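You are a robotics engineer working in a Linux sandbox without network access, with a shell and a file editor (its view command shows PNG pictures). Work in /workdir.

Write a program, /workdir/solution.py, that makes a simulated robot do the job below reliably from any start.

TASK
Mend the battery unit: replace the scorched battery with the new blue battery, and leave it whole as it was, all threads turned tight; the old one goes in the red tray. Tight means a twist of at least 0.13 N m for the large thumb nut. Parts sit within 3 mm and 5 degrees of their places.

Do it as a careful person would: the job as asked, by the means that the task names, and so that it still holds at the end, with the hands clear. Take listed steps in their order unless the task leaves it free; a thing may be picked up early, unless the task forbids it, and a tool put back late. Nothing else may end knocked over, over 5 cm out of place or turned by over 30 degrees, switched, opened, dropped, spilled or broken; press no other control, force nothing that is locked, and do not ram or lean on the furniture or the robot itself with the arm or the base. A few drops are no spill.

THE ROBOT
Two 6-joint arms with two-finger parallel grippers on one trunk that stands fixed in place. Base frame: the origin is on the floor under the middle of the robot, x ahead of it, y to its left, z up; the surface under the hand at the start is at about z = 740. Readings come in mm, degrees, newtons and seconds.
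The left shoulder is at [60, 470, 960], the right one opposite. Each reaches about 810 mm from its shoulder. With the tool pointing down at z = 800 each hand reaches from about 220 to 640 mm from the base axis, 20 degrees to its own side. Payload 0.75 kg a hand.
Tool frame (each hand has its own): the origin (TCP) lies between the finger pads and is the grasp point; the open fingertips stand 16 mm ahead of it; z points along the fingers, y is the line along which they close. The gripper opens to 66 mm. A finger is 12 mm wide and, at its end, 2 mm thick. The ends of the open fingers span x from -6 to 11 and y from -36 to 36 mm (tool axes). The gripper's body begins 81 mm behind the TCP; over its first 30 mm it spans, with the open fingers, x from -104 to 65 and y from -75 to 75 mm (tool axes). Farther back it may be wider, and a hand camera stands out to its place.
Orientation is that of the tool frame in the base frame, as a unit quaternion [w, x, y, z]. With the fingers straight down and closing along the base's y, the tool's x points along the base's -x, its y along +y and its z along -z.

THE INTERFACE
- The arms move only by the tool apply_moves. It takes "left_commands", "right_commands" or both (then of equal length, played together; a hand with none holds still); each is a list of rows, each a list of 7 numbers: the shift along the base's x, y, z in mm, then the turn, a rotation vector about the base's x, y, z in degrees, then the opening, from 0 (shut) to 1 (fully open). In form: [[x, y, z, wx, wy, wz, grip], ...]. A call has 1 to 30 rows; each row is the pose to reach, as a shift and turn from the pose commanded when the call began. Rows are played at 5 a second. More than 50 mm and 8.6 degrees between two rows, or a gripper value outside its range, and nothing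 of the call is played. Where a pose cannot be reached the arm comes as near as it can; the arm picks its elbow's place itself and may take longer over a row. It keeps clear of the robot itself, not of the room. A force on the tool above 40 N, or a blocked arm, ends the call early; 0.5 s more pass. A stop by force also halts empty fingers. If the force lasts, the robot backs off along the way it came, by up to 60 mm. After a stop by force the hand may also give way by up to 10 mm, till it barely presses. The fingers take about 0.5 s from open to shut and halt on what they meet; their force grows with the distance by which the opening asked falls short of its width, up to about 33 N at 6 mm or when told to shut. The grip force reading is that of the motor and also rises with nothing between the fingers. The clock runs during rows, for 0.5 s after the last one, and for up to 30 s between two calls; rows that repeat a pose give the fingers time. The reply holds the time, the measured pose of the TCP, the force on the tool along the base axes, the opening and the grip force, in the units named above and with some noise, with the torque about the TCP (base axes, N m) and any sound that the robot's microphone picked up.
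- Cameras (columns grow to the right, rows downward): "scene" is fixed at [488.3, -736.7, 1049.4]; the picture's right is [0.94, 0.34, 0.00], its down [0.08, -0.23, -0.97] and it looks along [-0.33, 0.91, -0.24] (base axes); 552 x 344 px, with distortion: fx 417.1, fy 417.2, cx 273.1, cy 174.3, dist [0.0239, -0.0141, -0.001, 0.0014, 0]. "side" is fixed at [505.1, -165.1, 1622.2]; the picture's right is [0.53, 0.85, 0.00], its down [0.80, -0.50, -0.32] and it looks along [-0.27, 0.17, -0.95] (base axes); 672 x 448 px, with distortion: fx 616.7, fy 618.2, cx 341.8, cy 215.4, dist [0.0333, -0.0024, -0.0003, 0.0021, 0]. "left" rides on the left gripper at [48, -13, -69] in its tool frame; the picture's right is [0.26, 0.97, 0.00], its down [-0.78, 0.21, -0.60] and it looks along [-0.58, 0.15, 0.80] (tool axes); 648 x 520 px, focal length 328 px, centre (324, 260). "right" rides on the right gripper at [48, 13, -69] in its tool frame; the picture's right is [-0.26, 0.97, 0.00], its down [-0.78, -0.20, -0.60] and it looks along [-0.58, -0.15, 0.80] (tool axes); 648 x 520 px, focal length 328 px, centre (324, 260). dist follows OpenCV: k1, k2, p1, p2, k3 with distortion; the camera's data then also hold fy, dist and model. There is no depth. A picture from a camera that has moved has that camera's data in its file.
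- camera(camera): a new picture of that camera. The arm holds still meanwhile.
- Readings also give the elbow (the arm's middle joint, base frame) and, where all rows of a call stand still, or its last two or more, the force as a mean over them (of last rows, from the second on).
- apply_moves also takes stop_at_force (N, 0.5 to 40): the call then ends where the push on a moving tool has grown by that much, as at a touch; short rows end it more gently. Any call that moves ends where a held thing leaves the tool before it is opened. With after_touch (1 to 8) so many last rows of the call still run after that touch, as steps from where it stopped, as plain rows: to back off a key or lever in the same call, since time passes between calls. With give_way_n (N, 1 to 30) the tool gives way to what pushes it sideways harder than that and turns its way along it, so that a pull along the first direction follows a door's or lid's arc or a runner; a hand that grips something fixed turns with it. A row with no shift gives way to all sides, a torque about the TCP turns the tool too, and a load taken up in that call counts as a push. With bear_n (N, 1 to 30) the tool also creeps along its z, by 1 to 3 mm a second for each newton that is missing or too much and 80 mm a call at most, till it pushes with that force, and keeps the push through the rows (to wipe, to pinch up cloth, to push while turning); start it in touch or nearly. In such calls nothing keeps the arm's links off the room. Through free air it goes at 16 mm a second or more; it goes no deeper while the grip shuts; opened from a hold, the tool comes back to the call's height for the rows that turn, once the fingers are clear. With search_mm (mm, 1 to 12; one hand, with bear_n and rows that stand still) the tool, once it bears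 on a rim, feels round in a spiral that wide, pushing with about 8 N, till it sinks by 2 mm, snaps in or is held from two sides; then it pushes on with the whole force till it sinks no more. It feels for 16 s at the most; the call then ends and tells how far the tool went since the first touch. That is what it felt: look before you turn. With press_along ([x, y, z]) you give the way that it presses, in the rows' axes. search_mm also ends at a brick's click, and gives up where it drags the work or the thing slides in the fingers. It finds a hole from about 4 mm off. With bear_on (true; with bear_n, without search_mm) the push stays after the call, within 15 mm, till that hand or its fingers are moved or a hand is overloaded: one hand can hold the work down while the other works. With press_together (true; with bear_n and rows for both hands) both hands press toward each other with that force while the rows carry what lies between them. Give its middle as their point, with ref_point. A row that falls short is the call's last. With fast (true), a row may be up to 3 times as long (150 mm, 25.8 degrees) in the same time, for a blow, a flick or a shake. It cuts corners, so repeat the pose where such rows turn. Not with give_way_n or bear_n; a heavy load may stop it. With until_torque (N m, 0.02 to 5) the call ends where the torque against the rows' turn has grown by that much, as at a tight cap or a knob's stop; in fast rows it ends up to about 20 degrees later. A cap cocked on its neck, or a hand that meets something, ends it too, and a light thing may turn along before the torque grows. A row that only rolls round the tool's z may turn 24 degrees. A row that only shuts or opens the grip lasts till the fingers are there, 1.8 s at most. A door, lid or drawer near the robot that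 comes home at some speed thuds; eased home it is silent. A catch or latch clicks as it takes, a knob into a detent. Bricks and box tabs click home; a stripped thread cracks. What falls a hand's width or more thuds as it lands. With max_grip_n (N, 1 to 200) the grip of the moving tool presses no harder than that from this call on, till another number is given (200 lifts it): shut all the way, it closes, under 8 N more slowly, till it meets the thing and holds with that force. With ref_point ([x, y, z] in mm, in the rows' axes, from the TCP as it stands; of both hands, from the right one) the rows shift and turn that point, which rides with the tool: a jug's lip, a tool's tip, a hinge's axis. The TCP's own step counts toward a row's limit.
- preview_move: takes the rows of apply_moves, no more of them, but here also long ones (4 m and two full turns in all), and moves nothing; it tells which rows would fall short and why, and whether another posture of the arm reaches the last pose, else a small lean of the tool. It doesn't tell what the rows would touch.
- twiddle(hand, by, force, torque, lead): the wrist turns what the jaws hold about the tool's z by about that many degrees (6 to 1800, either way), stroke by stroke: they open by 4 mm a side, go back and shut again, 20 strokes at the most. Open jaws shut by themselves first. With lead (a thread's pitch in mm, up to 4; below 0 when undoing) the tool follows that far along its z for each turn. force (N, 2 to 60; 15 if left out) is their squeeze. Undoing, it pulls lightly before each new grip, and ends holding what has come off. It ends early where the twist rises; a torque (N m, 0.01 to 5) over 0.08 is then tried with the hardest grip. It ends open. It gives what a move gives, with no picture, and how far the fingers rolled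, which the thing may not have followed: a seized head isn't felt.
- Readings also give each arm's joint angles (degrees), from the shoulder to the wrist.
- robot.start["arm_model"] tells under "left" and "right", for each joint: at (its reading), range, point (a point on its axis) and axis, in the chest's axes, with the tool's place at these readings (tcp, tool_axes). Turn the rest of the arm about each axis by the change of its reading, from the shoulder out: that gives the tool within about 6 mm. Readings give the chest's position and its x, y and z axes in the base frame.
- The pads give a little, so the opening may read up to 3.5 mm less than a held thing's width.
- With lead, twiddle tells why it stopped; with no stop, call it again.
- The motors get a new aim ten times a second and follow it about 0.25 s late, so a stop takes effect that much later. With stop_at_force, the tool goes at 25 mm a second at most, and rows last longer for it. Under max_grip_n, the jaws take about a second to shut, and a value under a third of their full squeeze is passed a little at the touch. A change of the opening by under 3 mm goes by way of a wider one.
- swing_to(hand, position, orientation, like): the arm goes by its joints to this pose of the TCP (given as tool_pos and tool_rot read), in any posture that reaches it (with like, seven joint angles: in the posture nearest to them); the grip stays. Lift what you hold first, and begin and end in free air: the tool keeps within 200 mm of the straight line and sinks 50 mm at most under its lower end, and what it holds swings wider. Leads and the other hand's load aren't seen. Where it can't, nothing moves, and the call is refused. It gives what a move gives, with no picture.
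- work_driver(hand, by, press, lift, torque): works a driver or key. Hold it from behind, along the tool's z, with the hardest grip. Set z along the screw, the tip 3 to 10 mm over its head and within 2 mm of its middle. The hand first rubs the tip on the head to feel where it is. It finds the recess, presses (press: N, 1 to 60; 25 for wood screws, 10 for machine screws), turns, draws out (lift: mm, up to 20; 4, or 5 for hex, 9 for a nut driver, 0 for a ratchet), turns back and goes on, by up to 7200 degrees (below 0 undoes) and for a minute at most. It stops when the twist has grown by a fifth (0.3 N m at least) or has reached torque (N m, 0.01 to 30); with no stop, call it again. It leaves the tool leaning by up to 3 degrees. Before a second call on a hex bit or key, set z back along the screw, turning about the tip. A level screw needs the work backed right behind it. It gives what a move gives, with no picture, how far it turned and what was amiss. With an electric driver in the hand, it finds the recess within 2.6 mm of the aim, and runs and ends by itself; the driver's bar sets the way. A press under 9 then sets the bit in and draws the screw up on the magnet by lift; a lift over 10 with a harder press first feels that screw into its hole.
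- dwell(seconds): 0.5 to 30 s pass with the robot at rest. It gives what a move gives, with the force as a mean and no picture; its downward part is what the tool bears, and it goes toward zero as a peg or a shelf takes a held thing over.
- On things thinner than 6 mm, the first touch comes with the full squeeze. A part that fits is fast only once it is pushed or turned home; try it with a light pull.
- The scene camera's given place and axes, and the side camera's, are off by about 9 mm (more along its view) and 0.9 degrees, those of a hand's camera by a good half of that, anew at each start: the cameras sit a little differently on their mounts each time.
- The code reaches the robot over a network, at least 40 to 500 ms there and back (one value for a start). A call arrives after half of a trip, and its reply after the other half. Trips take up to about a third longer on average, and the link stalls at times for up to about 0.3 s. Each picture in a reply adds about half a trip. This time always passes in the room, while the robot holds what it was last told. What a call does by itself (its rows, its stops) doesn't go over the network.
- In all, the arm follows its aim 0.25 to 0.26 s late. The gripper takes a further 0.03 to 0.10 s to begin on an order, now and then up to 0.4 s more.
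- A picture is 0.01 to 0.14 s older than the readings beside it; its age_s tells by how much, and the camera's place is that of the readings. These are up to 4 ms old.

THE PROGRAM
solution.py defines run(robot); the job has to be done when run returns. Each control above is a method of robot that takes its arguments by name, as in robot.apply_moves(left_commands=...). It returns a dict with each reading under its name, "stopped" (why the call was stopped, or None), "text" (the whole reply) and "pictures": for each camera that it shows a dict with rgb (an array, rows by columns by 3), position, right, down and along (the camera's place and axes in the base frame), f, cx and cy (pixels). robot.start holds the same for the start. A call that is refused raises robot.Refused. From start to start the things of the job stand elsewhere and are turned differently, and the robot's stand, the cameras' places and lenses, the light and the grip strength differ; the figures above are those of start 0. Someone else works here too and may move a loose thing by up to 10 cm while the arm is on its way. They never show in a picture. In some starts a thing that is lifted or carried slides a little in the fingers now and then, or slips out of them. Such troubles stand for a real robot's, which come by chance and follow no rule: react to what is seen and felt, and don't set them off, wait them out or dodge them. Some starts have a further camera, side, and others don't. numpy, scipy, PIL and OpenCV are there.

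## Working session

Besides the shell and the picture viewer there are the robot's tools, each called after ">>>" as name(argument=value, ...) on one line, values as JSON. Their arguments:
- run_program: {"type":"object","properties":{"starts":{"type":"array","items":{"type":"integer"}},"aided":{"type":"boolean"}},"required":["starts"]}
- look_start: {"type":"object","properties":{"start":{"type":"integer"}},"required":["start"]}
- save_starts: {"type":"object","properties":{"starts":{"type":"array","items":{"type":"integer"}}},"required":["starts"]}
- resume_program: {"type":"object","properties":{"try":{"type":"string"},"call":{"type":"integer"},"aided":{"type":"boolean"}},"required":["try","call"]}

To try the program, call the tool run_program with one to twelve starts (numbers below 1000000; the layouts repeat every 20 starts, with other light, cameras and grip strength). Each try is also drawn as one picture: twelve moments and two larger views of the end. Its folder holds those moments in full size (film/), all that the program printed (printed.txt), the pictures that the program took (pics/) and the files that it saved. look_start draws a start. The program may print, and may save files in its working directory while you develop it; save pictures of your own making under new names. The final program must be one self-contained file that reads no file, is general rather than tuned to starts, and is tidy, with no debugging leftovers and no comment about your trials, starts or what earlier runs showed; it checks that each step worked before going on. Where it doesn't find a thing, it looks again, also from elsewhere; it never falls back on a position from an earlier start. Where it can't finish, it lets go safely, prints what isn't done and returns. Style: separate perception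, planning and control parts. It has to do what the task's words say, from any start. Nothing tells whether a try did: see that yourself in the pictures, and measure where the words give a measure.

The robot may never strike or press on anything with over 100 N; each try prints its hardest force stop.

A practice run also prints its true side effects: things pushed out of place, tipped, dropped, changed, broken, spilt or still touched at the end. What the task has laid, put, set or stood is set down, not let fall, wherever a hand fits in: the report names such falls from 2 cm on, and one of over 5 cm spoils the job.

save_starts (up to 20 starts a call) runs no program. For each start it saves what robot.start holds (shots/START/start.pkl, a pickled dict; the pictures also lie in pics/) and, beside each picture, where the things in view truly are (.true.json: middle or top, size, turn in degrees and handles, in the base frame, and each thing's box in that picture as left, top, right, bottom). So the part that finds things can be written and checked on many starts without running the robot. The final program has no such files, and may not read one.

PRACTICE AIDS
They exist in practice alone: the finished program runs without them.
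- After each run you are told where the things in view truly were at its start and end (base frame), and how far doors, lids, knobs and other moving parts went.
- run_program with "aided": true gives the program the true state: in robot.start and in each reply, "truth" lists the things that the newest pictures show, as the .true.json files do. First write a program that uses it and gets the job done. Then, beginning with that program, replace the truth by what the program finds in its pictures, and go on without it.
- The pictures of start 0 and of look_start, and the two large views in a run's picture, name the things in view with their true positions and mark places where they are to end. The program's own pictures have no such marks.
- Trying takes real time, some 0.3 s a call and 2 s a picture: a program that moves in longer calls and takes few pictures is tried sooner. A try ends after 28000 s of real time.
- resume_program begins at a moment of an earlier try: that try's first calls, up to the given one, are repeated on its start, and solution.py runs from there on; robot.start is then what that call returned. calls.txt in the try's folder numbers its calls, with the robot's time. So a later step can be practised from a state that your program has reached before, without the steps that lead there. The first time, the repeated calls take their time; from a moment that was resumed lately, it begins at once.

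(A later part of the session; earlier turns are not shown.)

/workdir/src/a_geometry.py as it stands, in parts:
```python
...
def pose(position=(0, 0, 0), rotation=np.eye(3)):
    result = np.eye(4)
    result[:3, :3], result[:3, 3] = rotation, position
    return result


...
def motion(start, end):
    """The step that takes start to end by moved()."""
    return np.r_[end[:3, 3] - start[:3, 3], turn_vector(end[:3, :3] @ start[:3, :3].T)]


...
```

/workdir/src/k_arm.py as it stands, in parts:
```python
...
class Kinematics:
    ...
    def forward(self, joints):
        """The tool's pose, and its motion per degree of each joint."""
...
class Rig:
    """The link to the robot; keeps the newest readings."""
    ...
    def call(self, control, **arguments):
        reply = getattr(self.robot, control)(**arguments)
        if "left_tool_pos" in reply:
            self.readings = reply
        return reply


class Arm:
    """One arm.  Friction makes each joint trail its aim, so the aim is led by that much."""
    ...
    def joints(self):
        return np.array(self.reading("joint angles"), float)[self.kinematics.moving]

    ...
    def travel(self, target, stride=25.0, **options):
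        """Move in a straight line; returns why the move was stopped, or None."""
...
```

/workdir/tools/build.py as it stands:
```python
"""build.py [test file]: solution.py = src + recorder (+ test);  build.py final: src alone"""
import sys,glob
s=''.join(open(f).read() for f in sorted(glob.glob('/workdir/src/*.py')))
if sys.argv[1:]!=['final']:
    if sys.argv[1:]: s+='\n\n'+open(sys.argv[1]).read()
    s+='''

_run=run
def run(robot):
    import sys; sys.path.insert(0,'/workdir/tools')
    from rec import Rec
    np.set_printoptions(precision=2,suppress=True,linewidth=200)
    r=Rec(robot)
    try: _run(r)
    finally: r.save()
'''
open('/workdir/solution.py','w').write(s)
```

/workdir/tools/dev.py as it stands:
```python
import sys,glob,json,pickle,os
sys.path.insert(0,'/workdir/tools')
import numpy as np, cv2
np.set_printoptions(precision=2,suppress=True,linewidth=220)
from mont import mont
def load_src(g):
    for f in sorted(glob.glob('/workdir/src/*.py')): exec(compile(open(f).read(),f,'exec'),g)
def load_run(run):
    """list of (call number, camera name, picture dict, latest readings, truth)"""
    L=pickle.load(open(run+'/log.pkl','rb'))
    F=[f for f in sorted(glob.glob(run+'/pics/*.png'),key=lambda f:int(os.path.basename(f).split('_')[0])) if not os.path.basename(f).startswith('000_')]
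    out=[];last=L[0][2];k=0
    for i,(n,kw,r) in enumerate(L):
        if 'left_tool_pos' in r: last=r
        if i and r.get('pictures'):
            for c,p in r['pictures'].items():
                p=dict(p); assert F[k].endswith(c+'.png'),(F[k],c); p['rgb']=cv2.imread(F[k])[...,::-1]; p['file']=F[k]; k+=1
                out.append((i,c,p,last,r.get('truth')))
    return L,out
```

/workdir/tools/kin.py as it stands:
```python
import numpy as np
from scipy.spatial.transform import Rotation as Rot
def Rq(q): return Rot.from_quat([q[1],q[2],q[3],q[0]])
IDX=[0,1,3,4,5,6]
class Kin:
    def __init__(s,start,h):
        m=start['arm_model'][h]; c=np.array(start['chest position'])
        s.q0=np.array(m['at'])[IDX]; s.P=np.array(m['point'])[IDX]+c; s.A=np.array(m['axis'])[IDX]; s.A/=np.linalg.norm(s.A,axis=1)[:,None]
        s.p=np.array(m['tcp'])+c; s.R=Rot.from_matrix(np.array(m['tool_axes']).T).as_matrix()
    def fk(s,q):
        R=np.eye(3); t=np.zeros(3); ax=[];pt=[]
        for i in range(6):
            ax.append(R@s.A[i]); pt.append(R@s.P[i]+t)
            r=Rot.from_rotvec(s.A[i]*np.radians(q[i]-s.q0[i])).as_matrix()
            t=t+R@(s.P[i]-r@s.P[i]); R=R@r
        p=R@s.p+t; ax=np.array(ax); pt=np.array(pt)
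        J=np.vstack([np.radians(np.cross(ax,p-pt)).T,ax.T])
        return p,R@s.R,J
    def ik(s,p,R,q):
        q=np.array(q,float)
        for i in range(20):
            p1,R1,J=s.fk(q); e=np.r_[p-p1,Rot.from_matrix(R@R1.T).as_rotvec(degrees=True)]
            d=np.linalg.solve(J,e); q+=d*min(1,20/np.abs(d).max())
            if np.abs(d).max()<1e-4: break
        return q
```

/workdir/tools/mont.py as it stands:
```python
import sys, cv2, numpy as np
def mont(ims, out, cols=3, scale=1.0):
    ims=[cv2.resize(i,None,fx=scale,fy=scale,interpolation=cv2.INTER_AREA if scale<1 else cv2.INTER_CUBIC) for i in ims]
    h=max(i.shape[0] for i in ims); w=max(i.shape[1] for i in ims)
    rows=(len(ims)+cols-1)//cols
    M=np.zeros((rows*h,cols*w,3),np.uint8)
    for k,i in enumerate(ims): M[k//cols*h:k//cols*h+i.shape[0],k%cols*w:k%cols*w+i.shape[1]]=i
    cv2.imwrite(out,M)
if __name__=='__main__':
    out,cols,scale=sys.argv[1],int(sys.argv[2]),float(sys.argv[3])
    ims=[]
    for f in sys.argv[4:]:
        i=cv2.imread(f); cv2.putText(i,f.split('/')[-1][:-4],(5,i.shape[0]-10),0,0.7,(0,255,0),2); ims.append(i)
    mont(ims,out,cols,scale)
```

>>> run_program(starts=[4,5], aided=true)

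```text
start 4: the program ran to its end; ended at 117 s after 107 calls; force stops 0; side effects: none; picture: runs/005_start4/film.png
truly, at the start (base frame, mm): blue battery middle [465.0, -6.0, 763.0], turned -90.0 degrees; blue battery middle [481.0, 212.0, 749.0], turned -57.0 degrees; yellow clamp bar middle [465.0, -40.0, 778.0], turned -90.0 degrees; large thumb nut middle [465.0, -40.0, 789.0], turned -90.0 degrees; scorched battery middle [465.0, -74.0, 763.0], turned -90.0 degrees; red tray top [470.0, -200.0, 744.0], turned -102.0 degrees; red tray middle [470.0, -200.0, 753.0], turned -102.0 degrees; battery unit case middle [465.0, -40.0, 765.0], turned -90.0 degrees; red plug middle [501.0, -410.0, 746.0], turned -90.0 degrees; red lead middle [415.0, -460.0, 743.0]; parts bin middle [690.0, -100.0, 802.0], turned -90.0 degrees; pencil middle [685.0, -245.0, 744.0], turned 8.0 degrees; insulating tape middle [595.0, 40.0, 749.0], turned -90.0 degrees; red plug middle [501.0, -510.0, 746.0], turned -90.0 degrees; steel parts dish middle [670.0, 150.0, 761.0], turned -90.0 degrees
truly, at the end (base frame, mm): blue battery middle [465.0, -6.0, 763.0], turned -90.0 degrees; blue battery middle [481.0, 212.0, 749.0], turned -57.0 degrees; yellow clamp bar middle [465.0, -40.0, 778.0], turned -90.0 degrees; large thumb nut middle [465.0, -40.0, 789.0], turned -90.0 degrees; scorched battery middle [465.0, -74.0, 763.0], turned -90.0 degrees; red tray top [470.0, -200.0, 744.0], turned -102.0 degrees; battery unit case middle [465.0, -40.0, 765.0], turned -90.0 degrees; red tray middle [470.0, -200.0, 753.0], turned -102.0 degrees; insulating tape middle [595.0, 40.0, 749.0], turned -90.0 degrees; parts bin middle [690.0, -100.0, 802.0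], turned -90.0 degrees; steel parts dish middle [670.0, 150.0, 761.0], turned -90.0 degrees; used adapter board middle [745.0, -85.0, 748.0], turned -104.0 degrees; pencil middle [685.0, -245.0, 744.0], turned 8.0 degrees; used adapter board middle [778.0, -120.0, 748.0], turned -82.0 degrees; cell tester's contact clip middle [615.0, 333.0, 770.0], turned to -0.0 degrees (shut 0.0, open 100.0); tester's TEST key middle [625.0, 307.0, 764.0], slid to -0.0 (shut 0.0, open 2.0)
truly, parts that move: cell tester's contact clip turns from 0 (shut) to 100 (open) degrees: -0 at the start, -0 to -0 on the way, -0 at the end; tester's TEST key slides from 0 (shut) to 2 (open) mm: -0 at the start, -0 to -0 on the way, -0 at the end
8 -0.19  2.35] [-0.52  0.01 -0.45] => 8 False [-0.52  0.01 -0.45  0.38  0.06  0.05]
      down [-1.32 -1.69 -2.15 -0.27  0.39 -0.16]
right 8 travel [ 0.58 -0.26 -1.48 -0.25 -0.03 -0.26] [ 0.58 -0.26 -1.48] [-0.12  0.54  1.22] [-1.12 -0.46 -3.78] [0.88 1.14 1.42] [ 0.28 -0.46 -1.68] [ 0.18 -0.96  0.82] [0.18 0.94 5.62] [0.08 0.64 0.62] => 8 False [ 0.08  0.64  0.62  0.18 -0.3  -0.06]
      down [-1.22 -0.56 -2.38 -0.19  0.18 -0.05]
right 11 travel [ -1.89  -2.05 -14.75  -1.     1.08   0.04] [-0.69 -0.65 -3.75] [-0.09 -0.55 -0.15] [1.61 1.55 4.45] [-0.19  0.25  2.45] [-0.79 -1.05 -0.35] [ 0.41 -0.25 -0.95] [ 0.61 -0.05 -0.15] [-2.09 -1.65 -9.15] => 8 False [-2.09 -1.65 -9.15 -0.35  0.89 -0.17]
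      down [ 0.11 -1.65  1.45 -0.11 -0.03  0.05]
right 10 travel [ -4.07  -1.   -12.66  -1.24   0.68   0.35] [-0.07  0.6  -0.56] [ 0.03 -1.9  -0.16] [2.03 1.9  8.34] [-1.17 -1.3  -3.26] [-1.27 -1.1  -5.56] [1.43 1.5  1.14] [-0.47 -0.3   3.54] [1.03 1.7  1.34] => 8 False [ 1.03  1.7   1.34  0.19 -1.17 -0.24]
      down [-2.57 -2.9  -3.26 -0.53  0.57  0.14]
right 13 travel [ -0.77  -1.87 -11.23  -0.61   0.92  -0.07] [-0.37 -1.17 -3.03] [0.63 0.23 1.17] [-0.37  0.93  2.27] [-1.47 -0.37 -1.13] [ 1.23  0.43 -3.63] [ 0.93 -0.17  1.87] [-0.17  0.43 -0.63] [ 0.13 -0.37 -0.63] => 8 False [ 0.13 -0.37 -0.63  0.33  0.32 -0.07]
      down [-1.27 -2.37 -4.73 -0.17  0.51 -0.08]
right 7 travel [ 0.   -1.98  1.77  0.37  0.35 -0.34] [-0.8   0.42 -3.03] [0.9  0.82 3.57] [-0.4  -1.28 -0.23] [0.5  1.52 1.57] [-1.   -1.48 -5.93] [2.1  1.62 6.57] [-1.6  -1.78 -2.83] [-1.6  -1.58 -5.23] => 8 False [-1.6  -1.58 -5.23 -0.01  0.97  0.16]
      down [-1.   -0.38 -2.93 -0.2   0.32 -0.06]
right 16 travel [-0.94 -0.8  -3.01  0.03 -0.02 -0.15] [0.86 1.8  4.59] [-0.94 -2.2  -3.01] [-0.34 -0.6   1.09] => 4 True [-0.14 -0.3   0.79  0.11 -0.23  0.05]
      down [ 0.16  0.3   1.19  0.04 -0.16 -0.05]
right 8 travel [-1.35 -1.67 -1.57 -0.64 -0.14 -0.37] [-0.65 -0.27  1.03] [-0.55 -0.27  1.33] [ 0.25  0.83 -2.57] [0.55 0.03 4.13] [-0.45 -0.17  2.33] [0.75 1.13 0.13] [-1.65 -1.17 -3.57] [-0.15  0.13  1.23] => 8 False [-0.15  0.13  1.23  0.15 -0.46  0.14]
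      down [-1.55 -0.77 -1.87 -0.15  0.09  0.15]
right 5 travel [ 0.11 -0.77  1.91 -0.08  0.02 -0.16] [-0.99 -0.07 -6.89] [ 0.81  1.63 12.61] [ 0.21 -0.37  0.61] [-1.49 -0.17 -6.79] [0.71 0.33 3.41] [ 0.01  0.13 -1.59] [ -0.69  -0.57 -10.09] [-0.29  0.13  1.01] => 8 False [-0.29  0.13  1.01  0.07 -0.11  0.04]
      down [-1.89 -1.87 -4.19 -0.6   0.49  0.05]

start 5: the program ran to its end; ended at 146 s after 105 calls; force stops 0; side effects: none; picture: runs/005_start5/film.png
truly, at the start (base frame, mm): blue battery middle [315.0, 44.0, 763.0], turned -90.0 degrees; blue battery middle [306.0, 151.0, 749.0], turned 166.0 degrees; yellow clamp bar middle [315.0, 10.0, 778.0], turned -90.0 degrees; large thumb nut middle [315.0, 10.0, 789.0], turned -90.0 degrees; scorched battery middle [315.0, -24.0, 763.0], turned -90.0 degrees; red tray top [301.0, -187.0, 744.0], turned -92.0 degrees; red tray middle [301.0, -187.0, 753.0], turned -92.0 degrees; small screw middle [499.0, 179.0, 756.0], turned 70.0 degrees; insulating tape middle [445.0, 90.0, 749.0], turned -90.0 degrees; small screw middle [511.0, 222.0, 756.0], turned -24.0 degrees; steel parts dish middle [520.0, 200.0, 761.0], turned -90.0 degrees; battery unit case middle [315.0, 10.0, 765.0], turned -90.0 degrees; small screw middle [531.0, 190.0, 756.0], turned 23.0 degrees; tester's TEST key middle [474.0, 357.0, 764.0], slid to -0.0 (shut 0.0, open 2.0); cell tester's contact clip middle [465.0, 383.0, 770.0], turned to -0.0 degrees (shut 0.0, open 100.0); parts bin middle [540.0, -50.0, 802.0], turned -90.0 degrees
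truly, at the end (base frame, mm): blue battery middle [315.0, 44.0, 763.0], turned -90.0 degrees; blue battery middle [306.0, 151.0, 749.0], turned 166.0 degrees; yellow clamp bar middle [315.0, 10.0, 778.0], turned -90.0 degrees; large thumb nut middle [315.0, 10.0, 789.0], turned -90.0 degrees; scorched battery middle [315.0, -24.0, 763.0], turned -90.0 degrees; red tray top [301.0, -187.0, 744.0], turned -92.0 degrees; battery unit case middle [315.0, 10.0, 765.0], turned -90.0 degrees; insulating tape middle [445.0, 90.0, 749.0], turned -90.0 degrees; red tray middle [301.0, -187.0, 753.0], turned -92.0 degrees; parts bin middle [540.0, -50.0, 802.0], turned -90.0 degrees; red plug middle [351.0, -360.0, 746.0], turned -90.0 degrees; small screw middle [499.0, 179.0, 756.0], turned 70.0 degrees; red lead middle [265.0, -410.0, 743.0]; red plug middle [351.0, -460.0, 746.0], turned -90.0 degrees; steel parts dish middle [520.0, 200.0, 761.0], turned -90.0 degrees; small screw middle [531.0, 190.0, 756.0], turned 23.0 degrees
truly, parts that move: tester's TEST key slides from 0 (shut) to 2 (open) mm: -0 at the start, -0 to -0 on the way, -0 at the end; cell tester's contact clip turns from 0 (shut) to 100 (open) degrees: -0 at the start, -0 to -0 on the way, -0 at the end
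8 -0.29  0.65] [ 0.88 -0.19  2.05] [0.08 1.71 0.75] [-0.32  0.91 -0.85] [-1.02  0.41 -1.25] [ 0.58 -0.89 -1.55] => 8 False [ 0.58 -0.89 -1.55 -1.2  -0.06  0.23]
      down [-0.22  1.01 -0.65  0.48 -0.    0.18]
left 72 travel [-1.72  0.94  2.12  0.43  0.3  -0.03] [-1.02  0.44 -2.78] [ 0.28  1.04 -1.08] [ 0.28 -0.96  1.42] [-1.02 -0.16 -1.18] [0.38 1.64 3.02] [ 0.98 -0.16  3.02] [ 0.18 -0.66  0.62] [ 0.08 -0.66  0.42] => 8 False [ 0.08 -0.66  0.42 -0.75 -1.1   0.06]
      down [-3.02  0.84 -1.38  0.3   0.33 -0.3 ]
left 69 travel [-0.59 -0.35  0.25 -0.18 -0.04  0.07] [-0.69 -0.15 -0.75] [ 0.31  0.55 -1.85] [-0.59  0.35 -1.25] [-0.89  0.35 -0.55] [-0.19 -0.35  0.65] [ 1.91 -0.65  1.65] [0.01 0.05 1.25] [-0.09  0.15  1.05] => 8 False [-0.09  0.15  1.05 -0.   -0.59  0.1 ]
      down [-1.89 -0.35  0.05 -0.18 -0.04 -0.43]
left 75 travel [ 1.83  1.1   1.84 -0.14 -0.01 -0.33] [-0.57 -0.2  -0.56] [-0.87  0.1  -2.06] [-0.37  1.3  -2.36] [ 1.33 -0.6   2.14] [-0.67  0.3   1.04] [ 0.03  0.3  -1.86] [ 0.93 -0.6  -0.26] [0.13 0.6  0.44] => 8 False [ 0.13  0.6   0.44 -0.23  0.37  0.09]
      down [-0.07  0.8  -0.56 -0.09 -0.1   0.04]
left 73 travel [ 0.23  0.43  1.57 -0.31 -0.32 -0.09] [ 0.23 -0.87 -1.53] [-0.67  0.23 -1.63] [-0.17 -0.07  1.27] [ 0.23 -0.07  1.47] [-0.47  0.83 -1.63] [ 0.23  0.03 -1.23] => 7 True [ 0.33 -0.17 -0.83 -0.22 -0.27 -0.09]
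      down [-0.87  0.83 -2.53 -0.05 -0.18  0.41]
left 76 travel [-0.2   0.72  2.27 -0.27 -0.3   0.41] [-0.1   1.32 -1.73] [ 0.    0.42 -0.83] => 3 True [ 0.2   0.12 -0.33 -0.18 -0.04 -0.13]
      down [ 1.9  -2.28  3.07 -0.58 -0.36 -0.16]
left 75 travel [ 0.56  1.    1.69 -0.32 -0.21  0.14] [ 0.56 -0.4  -2.21] [-0.24  0.4  -0.81] [-0.44 -1.    0.99] [ 0.16 -0.2   1.29] [-0.54  2.   -1.81] [-0.04 -1.3   0.89] [ 0.46 -0.7   1.19] [-0.84  1.    2.09] => 8 False [-0.84  1.    2.09  0.21  0.07  0.04]
      down [ 0.16 -0.3  -0.31  0.13  0.02  0.04]
left 71 travel [ 0.65  1.03  2.63 -0.18  0.07  0.09] [-0.55  1.03 -0.27] [-0.85  0.43 -1.57] [-0.15 -0.77 -0.87] [-0.15  1.13  1.43] [ 0.55 -0.77  1.73] [-0.45 -0.67  0.63] [0.15 0.53 0.13] => 8 True [-0.25  0.33 -0.17 -0.37  0.41  0.01]
      down [-0.85  0.33  0.13 -0.09 -0.1   0.04]
left 79 travel [ 0.81 -0.57  0.61 -0.09 -0.1   0.24] [0.11 1.03 0.11] [-0.99  0.33 -0.49] [-0.89  0.43 -0.69] [ 0.31  0.13 -2.59] [-0.19  0.83 -1.99] [ 1.51 -2.77  3.91] [ 0.81 -0.07  2.71] [-0.19  1.93 -2.39] => 8 False [-0.19  1.93 -2.39  0.43  0.62  0.06]
      down [ 0.71  0.53  0.11 -0.05  0.25  0.14]
```

```bash
cd /workdir; cat > tools/sysid3.py <<'E'
from dev import *
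from kin import *
L=pickle.load(open(sys.argv[1]+'/log.pkl','rb')); S=L[0][2]; h=sys.argv[2]
K=Kin(S,h); p=np.array(S[h+'_tool_pos']); R=Rq(S[h+'_tool_rot']).as_matrix(); c0=q0=K.q0; t0=0
for i,(n,k,r) in enumerate(L[1:]):
    if h+'_tool_pos' not in r: continue
    rows=0
    if n=='apply_moves' and h+'_commands' in k:
        row=np.array(k[h+'_commands'][-1]); p=p+row[:3]; R=Rot.from_rotvec(row[3:6],degrees=True).as_matrix()@R; rows=len(k[h+'_commands'])
    q=np.array(r[h+'_joint angles'])[IDX]; qc=K.ik(p,R,q)
    if int(sys.argv[3])<=i<int(sys.argv[4]): print(i,rows,'%.1f'%(r['time_s']-t0),'dc',qc-c0,'dq',q-q0,'lead',qc-q,'q3 %.0f'%q[2])
    c0=qc;q0=q;t0=r['time_s']
E
python3 tools/sysid3.py runs/005_start5 left 20 42;python3 tools/sysid3.py runs/005_start4 right 20 42
```

```text
20 1 1.2 dc [ 0.   -0.    0.01 -0.   -0.37  0.3 ] dq [ 0.   0.   0.   0.2 -0.1 -0.2] lead [-0.23 -0.05  0.14  1.15 -1.2  -0.36] q3 69
21 1 1.1 dc [ 0.   -0.    0.   -0.35 -0.23  0.3 ] dq [ 0.   0.   0.  -0.1 -0.6  0.5] lead [-0.23 -0.05  0.14  0.9  -0.83 -0.56] q3 69
22 5 1.9 dc [ 0.21  1.27 -0.24 -0.57  0.16  0.32] dq [ 0.3  1.4 -0.3 -0.8  0.4  0.5] lead [-0.32 -0.19  0.21  1.13 -1.06 -0.75] q3 69
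23 4 1.7 dc [ 0.19 -4.89 -5.09  0.29  8.33  0.05] dq [ 0.  -3.  -5.4  0.3  8.4  0. ] lead [-0.13 -2.08  0.52  1.12 -1.13 -0.7 ] q3 63
24 5 1.8 dc [ 0.06  3.47  5.28  0.03 -6.79 -0.32] dq [ 0.1  1.6  4.3  0.  -5.8 -0.2] lead [-0.17 -0.21  1.5   1.14 -2.12 -0.82] q3 68
25 1 1.1 dc [ 0.    0.22  0.02 -0.54 -0.6   0.45] dq [ 0.   0.1  0.9 -0.1 -1.6  0. ] lead [-0.16 -0.09  0.61  0.71 -1.12 -0.38] q3 69
26 1 1.0 dc [-0.   -2.13 -0.08 -0.19  0.02  0.11] dq [ 0.1 -0.3  0.1 -0.5 -0.1  0.2] lead [-0.26 -1.91  0.44  1.02 -1.   -0.47] q3 69
27 1 1.2 dc [ 0.    0.    0.01  0.24 -0.72 -0.01] dq [ 0.  -0.1 -0.4  0.2  0.1  0. ] lead [-0.26 -1.81  0.85  1.06 -1.82 -0.48] q3 68
28 1 1.1 dc [ 0.    1.66  0.05 -0.02  0.72  0.02] dq [ 0.1  0.   0.6  0.  -0.3  0.1] lead [-0.36 -0.15  0.3   1.04 -0.8  -0.56] q3 69
29 1 1.1 dc [-0.   -1.85 -0.07 -0.56  0.02  0.26] dq [ 0.  -0.5  0.1 -0.6  0.2  0.6] lead [-0.36 -1.5   0.13  1.08 -0.97 -0.9 ] q3 69
30 1 1.1 dc [-0.    1.55  0.06  0.36 -0.81 -0.48] dq [ 0.  -0.1  0.1  0.  -0.7 -0.4] lead [-0.36  0.14  0.09  1.45 -1.09 -0.97] q3 69
31 1 1.1 dc [ 0.    0.37  0.01  0.26 -0.01  0.  ] dq [ 0.   0.3  0.   0.3 -0.1  0. ] lead [-0.36  0.22  0.1   1.41 -0.99 -0.97] q3 69
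32 1 1.1 dc [ 0.   -0.   -0.   -0.    0.36  0.01] dq [0. 0. 0. 0. 0. 0.] lead [-0.36  0.22  0.1   1.4  -0.64 -0.96] q3 69
33 6 2.1 dc [-0.24  1.56 -0.35  0.65 -0.01 -0.51] dq [-0.1  1.5  0.1  0.8  0.  -0.7] lead [-0.51  0.28 -0.35  1.25 -0.64 -0.78] q3 69
34 4 1.7 dc [ 0.   -3.64 -6.89 -0.28  8.26  0.75] dq [ 0.  -1.6 -7.3  0.   8.4  0.3] lead [-0.5  -1.77  0.06  0.97 -0.78 -0.33] q3 62
35 6 2.1 dc [ 0.41  3.51  5.28 -0.11 -6.74  0.03] dq [ 0.1  1.7  4.8 -0.1 -6.6  0.2] lead [-0.19  0.04  0.54  0.96 -0.92 -0.49] q3 67
36 1 1.0 dc [-0.   0.  -0.  -0.2  0.  -0. ] dq [0.  0.  0.1 0.  0.  0. ] lead [-0.19  0.04  0.44  0.76 -0.92 -0.5 ] q3 67
37 1 1.0 dc [-0.   0.  -0.  -0.2  0.  -0. ] dq [ 0.1  0.1  0.1 -0.5 -0.2  0.2] lead [-0.3  -0.06  0.33  1.06 -0.72 -0.7 ] q3 67
38 1 1.2 dc [-0.   -1.78 -0.07  0.18  0.02 -0.  ] dq [ 0.1 -0.1  0.1  0.   0.   0.1] lead [-0.4  -1.74  0.16  1.24 -0.7  -0.8 ] q3 67
39 1 1.1 dc [-0.   -0.17 -0.01 -0.4   0.   -0.01] dq [ 0.  -0.1  0.   0.   0.1  0. ] lead [-0.4  -1.8   0.15  0.84 -0.79 -0.81] q3 67
40 1 1.0 dc [-0.    0.    0.   -0.15 -0.56 -0.01] dq [ 0.   0.  -0.2  0.   0.   0. ] lead [-0.4  -1.8   0.35  0.68 -1.36 -0.82] q3 67
41 1 1.1 dc [-0.    0.   -0.   -0.08  0.   -0.  ] dq [ 0.  -0.1  0.  -0.5 -0.3  0.1] lead [-0.4  -1.7   0.35  1.11 -1.06 -0.92] q3 67
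20 1 0.8 dc [ 0.    1.68  0.47  0.   -0.22  0.34] dq [ 0.   0.   0.1 -0.2  0.   0.3] lead [ 0.18 -0.68  0.98 -0.69 -0.83  0.37] q3 30
21 1 0.8 dc [-0.    0.2   0.06  0.19 -0.03  0.  ] dq [ 0.   0.1  0.4  0.3 -0.4  0. ] lead [ 0.18 -0.58  0.64 -0.8  -0.46  0.37] q3 30
22 5 1.6 dc [ 0.24  0.55  1.92 -0.46 -1.77  0.1 ] dq [ 0.   0.2  2.2 -0.2 -1.7  0.2] lead [ 0.42 -0.23  0.36 -1.06 -0.53  0.27] q3 32
23 4 1.4 dc [  0.08   3.73 -18.89  -0.1   14.22  -0.22] dq [  0.    2.1 -15.2  -0.1  12.3   0. ] lead [ 0.51  1.4  -3.34 -1.06  1.39  0.06] q3 17
24 6 1.8 dc [  0.07  -5.7   16.43   0.02 -11.69   0.19] dq [ 0.1 -2.  12.  -0.2 -9.5  0.2] lead [ 0.48 -2.31  1.09 -0.84 -0.79  0.04] q3 29
25 1 0.8 dc [-0.   -0.01  0.01  0.27 -0.01 -0.25] dq [ 0.  -0.5  0.9  0.  -0.6 -0.2] lead [ 0.48 -1.82  0.2  -0.57 -0.2  -0.  ] q3 30
26 1 0.8 dc [-0.    0.   -0.    0.17  0.    0.  ] dq [ 0.  -0.1 -0.4  0.3  0.3 -0.1] lead [ 0.48 -1.72  0.6  -0.7  -0.5   0.1 ] q3 29
27 1 0.9 dc [-0.    1.23  0.28 -0.32 -0.13 -0.  ] dq [ 0.1  0.1  0.9 -0.2 -0.4 -0.2] lead [ 0.38 -0.59 -0.02 -0.81 -0.24  0.29] q3 30
28 1 0.8 dc [ 0.01 -1.76 -0.44 -0.23 -0.44  0.34] dq [ 0.  -0.1 -0.8  0.   0.1  0. ] lead [ 0.38 -2.25  0.34 -1.04 -0.77  0.63] q3 30
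29 1 0.8 dc [0.   1.75 0.4  0.01 0.68 0.33] dq [ 0.   0.   0.5 -0.3 -0.1  0.5] lead [ 0.38 -0.49  0.24 -0.74  0.01  0.46] q3 30
30 1 0.7 dc [-0.   -1.67 -0.41  0.15  0.19 -0.34] dq [ 0.  -0.2  0.   0.   0.2 -0.1] lead [ 0.38 -1.96 -0.17 -0.58 -0.    0.22] q3 30
31 1 0.8 dc [-0.   -0.    0.    0.23 -0.47  0.01] dq [ 0.  -0.1 -0.7  0.3  0.3  0. ] lead [ 0.38 -1.86  0.53 -0.66 -0.77  0.23] q3 29
32 1 0.8 dc [-0.    1.76  0.45 -0.38 -0.21 -0.  ] dq [ 0.   0.1  0.7  0.  -0.6  0. ] lead [ 0.38 -0.21  0.28 -1.03 -0.38  0.23] q3 30
33 6 1.8 dc [-0.22  0.23  2.72  0.4  -2.35 -0.04] dq [ 0.   0.2  2.5  0.1 -2.1  0. ] lead [ 0.16 -0.17  0.5  -0.73 -0.63  0.19] q3 32
34 4 1.4 dc [ -0.33   0.38 -11.47  -0.    10.48  -0.54] dq [ -0.3   1.8 -13.6   0.1  11.6  -0.4] lead [ 0.13 -1.59  2.63 -0.83 -1.75  0.05] q3 19
35 5 1.6 dc [ -0.06  -2.74  13.03  -0.23 -10.36   0.16] dq [ -0.1  -2.2  14.9   0.  -11.3  -0.1] lead [ 0.17 -2.13  0.77 -1.06 -0.8   0.31] q3 34
36 1 0.8 dc [ 0.   -1.37 -0.16 -0.01  0.07  0.  ] dq [ 0.  -0.9 -0.4  0.   0.2  0. ] lead [ 0.17 -2.6   1.   -1.07 -0.93  0.31] q3 33
37 1 0.8 dc [ 0.   -0.36 -0.08 -0.    0.04 -0.  ] dq [ 0.  -0.4  0.1 -0.1  0.1  0. ] lead [ 0.17 -2.56  0.82 -0.97 -0.99  0.31] q3 34
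38 1 0.8 dc [ 0.    0.   -0.    0.31 -0.13  0.01] dq [ 0.  -0.5  0.1  0.1 -0.7  0. ] lead [ 0.17 -2.06  0.72 -0.76 -0.42  0.32] q3 34
39 1 0.9 dc [-0.    1.58  0.35  0.01  0.3  -0.01] dq [-0.1  0.   0.4  0.2  0.2 -0.1] lead [ 0.27 -0.48  0.67 -0.95 -0.33  0.41] q3 34
40 1 0.8 dc [-0.    0.19  0.04 -0.16 -0.02 -0.  ] dq [ 0.   0.2  0.   0.   0.3 -0.1] lead [ 0.27 -0.49  0.71 -1.11 -0.65  0.51] q3 34
41 1 0.8 dc [ 0.    0.    0.   -0.01 -0.57  0.15] dq [ 0.   0.3 -0.5 -0.1 -0.1  0.2] lead [ 0.27 -0.78  1.21 -1.02 -1.12  0.45] q3 34
```

```bash
cd /workdir; cat > tests/t2.py <<'E'
DOWN=np.diag([-1.,1,-1])
def run(robot):
    rig=Rig(robot); a=Arm(rig,'left')
    a.travel(pose((360,120,900),DOWN))
    k=a.kinematics; qc=a.joints.copy()
    def step(d,hold=0):
        nonlocal qc
        row=[*motion(k.forward(qc)[0],k.forward(qc+d)[0]).tolist(),1.0]; qc=qc+d; q=a.joints; p=a.read_pose
        rig.call('apply_moves',left_commands=[row]*(1+hold)); print(d,'dq',a.joints-q,'lead',qc-a.joints,'dp',motion(p,a.read_pose)[:3])
    for i in range(5): step(np.zeros(6))
    for j,s,n in ((3,.08,12),(3,-.08,12),(1,.15,12),(1,-.15,18)):
        for i in range(n): step(np.eye(6)[j]*s)
    for i in range(4): step(np.eye(6)[5]*.02,5)
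    for i in range(4): step(np.eye(6)[5]*3,5)
E
python3 tools/build.py tests/t2.py
```

```text
(no output)
```

>>> run_program(starts=[5], aided=true)

```text
start 5: the program ran to its end; ended at 83 s after 68 calls; force stops 0; side effects: none; picture: runs/006_start5/film.png
truly, at the start (base frame, mm): blue battery middle [315.0, 44.0, 763.0], turned -90.0 degrees; blue battery middle [306.0, 151.0, 749.0], turned 166.0 degrees; yellow clamp bar middle [315.0, 10.0, 778.0], turned -90.0 degrees; large thumb nut middle [315.0, 10.0, 789.0], turned -90.0 degrees; scorched battery middle [315.0, -24.0, 763.0], turned -90.0 degrees; red tray top [301.0, -187.0, 744.0], turned -92.0 degrees; red tray middle [301.0, -187.0, 753.0], turned -92.0 degrees; small screw middle [499.0, 179.0, 756.0], turned 70.0 degrees; insulating tape middle [445.0, 90.0, 749.0], turned -90.0 degrees; small screw middle [511.0, 222.0, 756.0], turned -24.0 degrees; steel parts dish middle [520.0, 200.0, 761.0], turned -90.0 degrees; battery unit case middle [315.0, 10.0, 765.0], turned -90.0 degrees; small screw middle [531.0, 190.0, 756.0], turned 23.0 degrees; tester's TEST key middle [474.0, 357.0, 764.0], slid to -0.0 (shut 0.0, open 2.0); cell tester's contact clip middle [465.0, 383.0, 770.0], turned to -0.0 degrees (shut 0.0, open 100.0); parts bin middle [540.0, -50.0, 802.0], turned -90.0 degrees
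truly, at the end (base frame, mm): blue battery middle [315.0, 44.0, 763.0], turned -90.0 degrees; blue battery middle [306.0, 151.0, 749.0], turned 166.0 degrees; yellow clamp bar middle [315.0, 10.0, 778.0], turned -90.0 degrees; large thumb nut middle [315.0, 10.0, 789.0], turned -90.0 degrees; scorched battery middle [315.0, -24.0, 763.0], turned -90.0 degrees; red tray top [301.0, -187.0, 744.0], turned -92.0 degrees; insulating tape middle [445.0, 90.0, 749.0], turned -90.0 degrees; battery unit case middle [315.0, 10.0, 765.0], turned -90.0 degrees; small screw middle [499.0, 179.0, 756.0], turned 70.0 degrees; steel parts dish middle [520.0, 200.0, 761.0], turned -90.0 degrees; small screw middle [511.0, 222.0, 756.0], turned -24.0 degrees; small screw middle [531.0, 190.0, 756.0], turned 23.0 degrees; red tray middle [301.0, -187.0, 753.0], turned -92.0 degrees; parts bin middle [540.0, -50.0, 802.0], turned -90.0 degrees; tester's TEST key middle [474.0, 357.0, 764.0], slid to -0.0 (shut 0.0, open 2.0); cell tester's contact clip middle [465.0, 383.0, 770.0], turned to -0.0 degrees (shut 0.0, open 100.0)
truly, parts that move: tester's TEST key slides from 0 (shut) to 2 (open) mm: -0 at the start, -0 to -0 on the way, -0 at the end; cell tester's contact clip turns from 0 (shut) to 100 (open) degrees: -0 at the start, -0 to -0 on the way, -0 at the end
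-0.3  0.1]
[-0.   -0.15 -0.   -0.   -0.   -0.  ] dq [0. 0. 0. 0. 0. 0.] lead [-0.3  -1.15  0.2   0.2   0.2  -0.8 ] dp [ 0.  -0.1  0.1]
[-0.   -0.15 -0.   -0.   -0.   -0.  ] dq [0. 0. 0. 0. 0. 0.] lead [-0.3 -1.3  0.2  0.2  0.2 -0.8] dp [0.  0.  0.2]
[-0.   -0.15 -0.   -0.   -0.   -0.  ] dq [ 0.  -0.1  0.   0.   0.   0. ] lead [-0.3  -1.35  0.2   0.2   0.2  -0.8 ] dp [0.  0.  0.2]
[-0.   -0.15 -0.   -0.   -0.   -0.  ] dq [0.  0.  0.  0.  0.1 0. ] lead [-0.3 -1.5  0.2  0.2  0.1 -0.8] dp [-0.1  0.1  0.2]
[-0.   -0.15 -0.   -0.   -0.   -0.  ] dq [ 0.  -0.1  0.   0.  -0.3  0. ] lead [-0.3  -1.55  0.2   0.2   0.4  -0.8 ] dp [ 0.9 -0.8  0.6]
[-0.   -0.15 -0.   -0.   -0.   -0.  ] dq [0.  0.  0.  0.  0.2 0. ] lead [-0.3 -1.7  0.2  0.2  0.2 -0.8] dp [-0.3  0.4  0.3]
[-0.   -0.15 -0.   -0.   -0.   -0.  ] dq [ 0.  -0.1 -0.1  0.   0.   0. ] lead [-0.3  -1.75  0.3   0.2   0.2  -0.8 ] dp [-0.2 -0.2  1. ]
[-0.   -0.15 -0.   -0.   -0.   -0.  ] dq [ 0.  -0.2  0.   0.   0.   0. ] lead [-0.3 -1.7  0.3  0.2  0.2 -0.8] dp [ 0.3 -0.4  1.4]
[-0.   -0.15 -0.   -0.   -0.   -0.  ] dq [ 0.  -0.1  0.   0.   0.   0. ] lead [-0.3  -1.75  0.3   0.2   0.2  -0.8 ] dp [0.1 0.2 0.8]
[-0.   -0.15 -0.   -0.   -0.   -0.  ] dq [ 0.  -0.2  0.   0.   0.   0. ] lead [-0.3 -1.7  0.3  0.2  0.2 -0.8] dp [-0.1 -0.4  1.9]
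[-0.   -0.15 -0.   -0.   -0.   -0.  ] dq [ 0.  -0.2  0.   0.   0.   0. ] lead [-0.3  -1.65  0.3   0.2   0.2  -0.8 ] dp [0.3 0.  1.4]
[-0.   -0.15 -0.   -0.   -0.   -0.  ] dq [ 0.  -0.3  0.1  0.  -0.2  0. ] lead [-0.3 -1.5  0.2  0.2  0.4 -0.8] dp [ 0.4 -0.4  2.2]
[0.   0.   0.   0.   0.   0.02] dq [ 0.  -0.1  0.1  0.   0.   0. ] lead [-0.3  -1.4   0.1   0.2   0.4  -0.78] dp [-0.1  0.1  0.3]
[0.   0.   0.   0.   0.   0.02] dq [0. 0. 0. 0. 0. 0.] lead [-0.3  -1.4   0.1   0.2   0.4  -0.76] dp [-0.2 -0.2  0.4]
[0.   0.   0.   0.   0.   0.02] dq [ 0.  -0.1  0.   0.   0.   0. ] lead [-0.3  -1.3   0.1   0.2   0.4  -0.74] dp [0.  0.  0.4]
[0.   0.   0.   0.   0.   0.02] dq [0. 0. 0. 0. 0. 0.] lead [-0.3  -1.3   0.1   0.2   0.4  -0.72] dp [0.2 0.  0.3]
[0. 0. 0. 0. 0. 3.] dq [ 0.  -0.1  0.   0.   0.   2.9] lead [-0.3  -1.2   0.1   0.2   0.4  -0.62] dp [0.  0.  0.3]
[0. 0. 0. 0. 0. 3.] dq [0.  0.  0.  0.  0.  2.7] lead [-0.3  -1.2   0.1   0.2   0.4  -0.32] dp [0.1 0.1 0.3]
[0. 0. 0. 0. 0. 3.] dq [ 0.  -0.1  0.   0.   0.   3.1] lead [-0.3  -1.1   0.1   0.2   0.4  -0.42] dp [0.  0.  0.3]
[0. 0. 0. 0. 0. 3.] dq [0.1 0.  0.  0.  0.2 3. ] lead [-0.4  -1.1   0.1   0.2   0.2  -0.42] dp [-0.4  0.4  0.4]
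```

```bash
cd /workdir; cat runs/006_start5/printed.txt | sed 's/  */ /g'
```

```text
[0. 0. 0. 0. 0. 0.] dq [ 0. 0.1 0. 0. -0.1 0. ] lead [ 0. -0.1 0. 0. 0.1 0. ] dp [ 0.1 -0.2 0. ]
[0. 0. 0. 0. 0. 0.] dq [0. 0. 0. 0. 0. 0.] lead [ 0. -0.1 0. 0. 0.1 0. ] dp [ 0.1 -0.1 0.1]
[0. 0. 0. 0. 0. 0.] dq [ 0. 0. -0.1 0. 0. 0. ] lead [ 0. -0.1 0.1 0. 0.1 0. ] dp [ 0. -0.2 0. ]
[0. 0. 0. 0. 0. 0.] dq [0. 0. 0. 0. 0. 0.] lead [ 0. -0.1 0.1 0. 0.1 0. ] dp [ 0.2 -0.2 0.2]
[0. 0. 0. 0. 0. 0.] dq [0. 0. 0. 0. 0. 0.] lead [ 0. -0.1 0.1 0. 0.1 0. ] dp [ 0.1 -0.2 0. ]
[0. 0. 0. 0.08 0. 0. ] dq [0. 0. 0. 0. 0. 0.] lead [ 0. -0.1 0.1 0.08 0.1 0. ] dp [ 0. -0.1 0. ]
[0. 0. 0. 0.08 0. 0. ] dq [0.1 0. 0. 0. 0. 0.1] lead [-0.1 -0.1 0.1 0.16 0.1 -0.1 ] dp [-0.6 -0.6 -0.3]
[0. 0. 0. 0.08 0. 0. ] dq [ 0.1 0.1 -0.1 0. -0.1 0.1] lead [-0.2 -0.2 0.2 0.24 0.2 -0.2 ] dp [-0.1 -0.9 -0.1]
[0. 0. 0. 0.08 0. 0. ] dq [ 0. 0. 0. 0. -0.1 0. ] lead [-0.2 -0.2 0.2 0.32 0.3 -0.2 ] dp [ 0. 0. -0.1]
[0. 0. 0. 0.08 0. 0. ] dq [0.1 0. 0. 0. 0. 0.6] lead [-0.3 -0.2 0.2 0.4 0.3 -0.8] dp [-0.4 -0.7 -0.2]
[0. 0. 0. 0.08 0. 0. ] dq [0. 0. 0.1 0. 0. 0. ] lead [-0.3 -0.2 0.1 0.48 0.3 -0.8 ] dp [-0.1 0. -0.2]
[0. 0. 0. 0.08 0. 0. ] dq [ 0. 0. 0. 0.4 -0.1 0. ] lead [-0.3 -0.2 0.1 0.16 0.4 -0.8 ] dp [-1.1 -0.9 0.2]
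[0. 0. 0. 0.08 0. 0. ] dq [0. 0. 0. 0.1 0. 0. ] lead [-0.3 -0.2 0.1 0.14 0.4 -0.8 ] dp [ 0. -0.1 -0.1]
[0. 0. 0. 0.08 0. 0. ] dq [ 0. 0. 0. 0. -0.1 0. ] lead [-0.3 -0.2 0.1 0.22 0.5 -0.8 ] dp [-0.1 0.1 -0.2]
[0. 0. 0. 0.08 0. 0. ] dq [0. 0. 0. 0. 0. 0.] lead [-0.3 -0.2 0.1 0.3 0.5 -0.8] dp [ 0. 0. -0.1]
[0. 0. 0. 0.08 0. 0. ] dq [0. 0. 0. 0. 0. 0.] lead [-0.3 -0.2 0.1 0.38 0.5 -0.8 ] dp [ 0. 0. -0.1]
[0. 0. 0. 0.08 0. 0. ] dq [0. 0. 0. 0. 0. 0.] lead [-0.3 -0.2 0.1 0.46 0.5 -0.8 ] dp [ 0.1 -0.2 -0.2]
[-0. -0. -0. -0.08 -0. -0. ] dq [0. 0.1 0. 0. 0. 0. ] lead [-0.3 -0.3 0.1 0.38 0.5 -0.8 ] dp [ 0.1 -0.2 -0.1]
[-0. -0. -0. -0.08 -0. -0. ] dq [ 0. 0. 0. 0. 0. -0.1] lead [-0.3 -0.3 0.1 0.3 0.5 -0.7] dp [ 0. 0. -0.1]
[-0. -0. -0. -0.08 -0. -0. ] dq [ 0. 0. 0.1 0. -0.2 0. ] lead [-0.3 -0.3 0. 0.22 0.7 -0.7 ] dp [-0.4 0.2 -0.8]
[-0. -0. -0. -0.08 -0. -0. ] dq [0. 0. 0. 0. 0. 0.] lead [-0.3 -0.3 0. 0.14 0.7 -0.7 ] dp [-0.1 0.1 -0.2]
[-0. -0. -0. -0.08 -0. -0. ] dq [ 0. 0. 0.1 0. 0. -0.1] lead [-0.3 -0.3 -0.1 0.06 0.7 -0.6 ] dp [ 0. 0. -0.1]
[-0. -0. -0. -0.08 -0. -0. ] dq [0. 0. 0. 0. 0. 0.] lead [-0.3 -0.3 -0.1 -0.02 0.7 -0.6 ] dp [ 0. 0. -0.1]
[-0. -0. -0. -0.08 -0. -0. ] dq [0. 0. 0. 0. 0. 0.] lead [-0.3 -0.3 -0.1 -0.1 0.7 -0.6] dp [ 0. 0.1 -0.1]
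[-0. -0. -0. -0.08 -0. -0. ] dq [ 0. 0. 0. -0.3 0. 0.1] lead [-0.3 -0.3 -0.1 0.12 0.7 -0.7 ] dp [1. 0.7 0.1]
[-0. -0. -0. -0.08 -0. -0. ] dq [0. 0. 0. 0. 0. 0.] lead [-0.3 -0.3 -0.1 0.04 0.7 -0.7 ] dp [0. 0. 0.]
[-0. -0. -0. -0.08 -0. -0. ] dq [0. 0. 0. 0. 0. 0.] lead [-0.3 -0.3 -0.1 -0.04 0.7 -0.7 ] dp [ 0. 0. -0.1]
[-0. -0. -0. -0.08 -0. -0. ] dq [0. 0. 0. 0. 0. 0.] lead [-0.3 -0.3 -0.1 -0.12 0.7 -0.7 ] dp [0. 0. 0.]
[-0. -0. -0. -0.08 -0. -0. ] dq [0. 0. 0. 0. 0. 0.] lead [-0.3 -0.3 -0.1 -0.2 0.7 -0.7] dp [0. 0. 0.]
[0. 0.15 0. 0. 0. 0. ] dq [ 0. 0. 0.1 -0.1 -0.1 0. ] lead [-0.3 -0.15 -0.2 -0.1 0.8 -0.7 ] dp [-0.3 0.1 -0.5]
[0. 0.15 0. 0. 0. 0. ] dq [ 0. 0. 0. -0.3 0.3 0.1] lead [-0.3 0. -0.2 0.2 0.5 -0.8] dp [ 0.3 1.5 -0.1]
[0. 0.15 0. 0. 0. 0. ] dq [0. 0. 0. 0. 0. 0.] lead [-0.3 0.15 -0.2 0.2 0.5 -0.8 ] dp [ 0. -0.1 0. ]
[0. 0.15 0. 0. 0. 0. ] dq [0. 0.2 0. 0. 0.1 0. ] lead [-0.3 0.1 -0.2 0.2 0.4 -0.8] dp [-0.2 0.5 -1.6]
[0. 0.15 0. 0. 0. 0. ] dq [ 0. 0.2 -0.1 0. 0. 0. ] lead [-0.3 0.05 -0.1 0.2 0.4 -0.8 ] dp [-0.4 0.1 -1.2]
[0. 0.15 0. 0. 0. 0. ] dq [0. 0.1 0. 0. 0. 0. ] lead [-0.3 0.1 -0.1 0.2 0.4 -0.8] dp [ 0.3 0. -0.6]
[0. 0.15 0. 0. 0. 0. ] dq [ 0. 0.5 -0.1 0. 0. 0. ] lead [-0.3 -0.25 0. 0.2 0.4 -0.8 ] dp [-0.3 0.2 -3.6]
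[0. 0.15 0. 0. 0. 0. ] dq [0. 0. 0. 0. 0.1 0. ] lead [-0.3 -0.1 0. 0.2 0.3 -0.8] dp [ 0. 0. -0.2]
[0. 0.15 0. 0. 0. 0. ] dq [ 0. 0.1 0. 0. -0.2 0. ] lead [-0.3 -0.05 0. 0.2 0.5 -0.8 ] dp [ 0.7 -0.7 -0.1]
[0. 0.15 0. 0. 0. 0. ] dq [0. 0.1 0. 0. 0. 0. ] lead [-0.3 -0. 0. 0.2 0.5 -0.8] dp [-0.2 0.1 -1. ]
[0. 0.15 0. 0. 0. 0. ] dq [0. 0.1 0. 0. 0. 0. ] lead [-0.3 0.05 0. 0.2 0.5 -0.8 ] dp [-0.1 0.4 -1. ]
[0. 0.15 0. 0. 0. 0. ] dq [0. 0.3 0. 0. 0. 0. ] lead [-0.3 -0.1 0. 0.2 0.5 -0.8] dp [-0.3 0.4 -2. ]
[-0. -0.15 -0. -0. -0. -0. ] dq [0. 0. 0. 0. 0.1 0. ] lead [-0.3 -0.25 0. 0.2 0.4 -0.8 ] dp [-0.2 0.2 -0.1]
[-0. -0.15 -0. -0. -0. -0. ] dq [ 0. 0. -0.1 0. 0.3 0. ] lead [-0.3 -0.4 0.1 0.2 0.1 -0.8] dp [-0.6 0.3 0.1]
[-0. -0.15 -0. -0. -0. -0. ] dq [ 0. 0. 0. 0. -0.1 0. ] lead [-0.3 -0.55 0.1 0.2 0.2 -0.8 ] dp [ 0.2 -0.4 0. ]
[-0. -0.15 -0. -0. -0. -0. ] dq [0. 0. 0. 0. 0. 0.] lead [-0.3 -0.7 0.1 0.2 0.2 -0.8] dp [0. 0. 0.1]
[-0. -0.15 -0. -0. -0. -0. ] dq [ 0. 0. -0.1 0. 0.1 0. ] lead [-0.3 -0.85 0.2 0.2 0.1 -0.8 ] dp [-0.1 0. 0.4]
[-0. -0.15 -0. -0. -0. -0. ] dq [ 0. 0. 0. 0. -0.1 0. ] lead [-0.3 -1. 0.2 0.2 0.2 -0.8] dp [ 0.4 -0.3 0.1]
[-0. -0.15 -0. -0. -0. -0. ] dq [0. 0. 0. 0. 0. 0.] lead [-0.3 -1.15 0.2 0.2 0.2 -0.8 ] dp [ 0. -0.1 0.1]
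[-0. -0.15 -0. -0. -0. -0. ] dq [0. 0. 0. 0. 0. 0.] lead [-0.3 -1.3 0.2 0.2 0.2 -0.8] dp [0. 0. 0.2]
[-0. -0.15 -0. -0. -0. -0. ] dq [ 0. -0.1 0. 0. 0. 0. ] lead [-0.3 -1.35 0.2 0.2 0.2 -0.8 ] dp [0. 0. 0.2]
[-0. -0.15 -0. -0. -0. -0. ] dq [0. 0. 0. 0. 0.1 0. ] lead [-0.3 -1.5 0.2 0.2 0.1 -0.8] dp [-0.1 0.1 0.2]
[-0. -0.15 -0. -0. -0. -0. ] dq [ 0. -0.1 0. 0. -0.3 0. ] lead [-0.3 -1.55 0.2 0.2 0.4 -0.8 ] dp [ 0.9 -0.8 0.6]
[-0. -0.15 -0. -0. -0. -0. ] dq [0. 0. 0. 0. 0.2 0. ] lead [-0.3 -1.7 0.2 0.2 0.2 -0.8] dp [-0.3 0.4 0.3]
[-0. -0.15 -0. -0. -0. -0. ] dq [ 0. -0.1 -0.1 0. 0. 0. ] lead [-0.3 -1.75 0.3 0.2 0.2 -0.8 ] dp [-0.2 -0.2 1. ]
[-0. -0.15 -0. -0. -0. -0. ] dq [ 0. -0.2 0. 0. 0. 0. ] lead [-0.3 -1.7 0.3 0.2 0.2 -0.8] dp [ 0.3 -0.4 1.4]
[-0. -0.15 -0. -0. -0. -0. ] dq [ 0. -0.1 0. 0. 0. 0. ] lead [-0.3 -1.75 0.3 0.2 0.2 -0.8 ] dp [0.1 0.2 0.8]
[-0. -0.15 -0. -0. -0. -0. ] dq [ 0. -0.2 0. 0. 0. 0. ] lead [-0.3 -1.7 0.3 0.2 0.2 -0.8] dp [-0.1 -0.4 1.9]
[-0. -0.15 -0. -0. -0. -0. ] dq [ 0. -0.2 0. 0. 0. 0. ] lead [-0.3 -1.65 0.3 0.2 0.2 -0.8 ] dp [0.3 0. 1.4]
[-0. -0.15 -0. -0. -0. -0. ] dq [ 0. -0.3 0.1 0. -0.2 0. ] lead [-0.3 -1.5 0.2 0.2 0.4 -0.8] dp [ 0.4 -0.4 2.2]
[0. 0. 0. 0. 0. 0.02] dq [ 0. -0.1 0.1 0. 0. 0. ] lead [-0.3 -1.4 0.1 0.2 0.4 -0.78] dp [-0.1 0.1 0.3]
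[0. 0. 0. 0. 0. 0.02] dq [0. 0. 0. 0. 0. 0.] lead [-0.3 -1.4 0.1 0.2 0.4 -0.76] dp [-0.2 -0.2 0.4]
[0. 0. 0. 0. 0. 0.02] dq [ 0. -0.1 0. 0. 0. 0. ] lead [-0.3 -1.3 0.1 0.2 0.4 -0.74] dp [0. 0. 0.4]
[0. 0. 0. 0. 0. 0.02] dq [0. 0. 0. 0. 0. 0.] lead [-0.3 -1.3 0.1 0.2 0.4 -0.72] dp [0.2 0. 0.3]
[0. 0. 0. 0. 0. 3.] dq [ 0. -0.1 0. 0. 0. 2.9] lead [-0.3 -1.2 0.1 0.2 0.4 -0.62] dp [0. 0. 0.3]
[0. 0. 0. 0. 0. 3.] dq [0. 0. 0. 0. 0. 2.7] lead [-0.3 -1.2 0.1 0.2 0.4 -0.32] dp [0.1 0.1 0.3]
[0. 0. 0. 0. 0. 3.] dq [ 0. -0.1 0. 0. 0. 3.1] lead [-0.3 -1.1 0.1 0.2 0.4 -0.42] dp [0. 0. 0.3]
[0. 0. 0. 0. 0. 3.] dq [0.1 0. 0. 0. 0.2 3. ] lead [-0.4 -1.1 0.1 0.2 0.2 -0.42] dp [-0.4 0.4 0.4]
```

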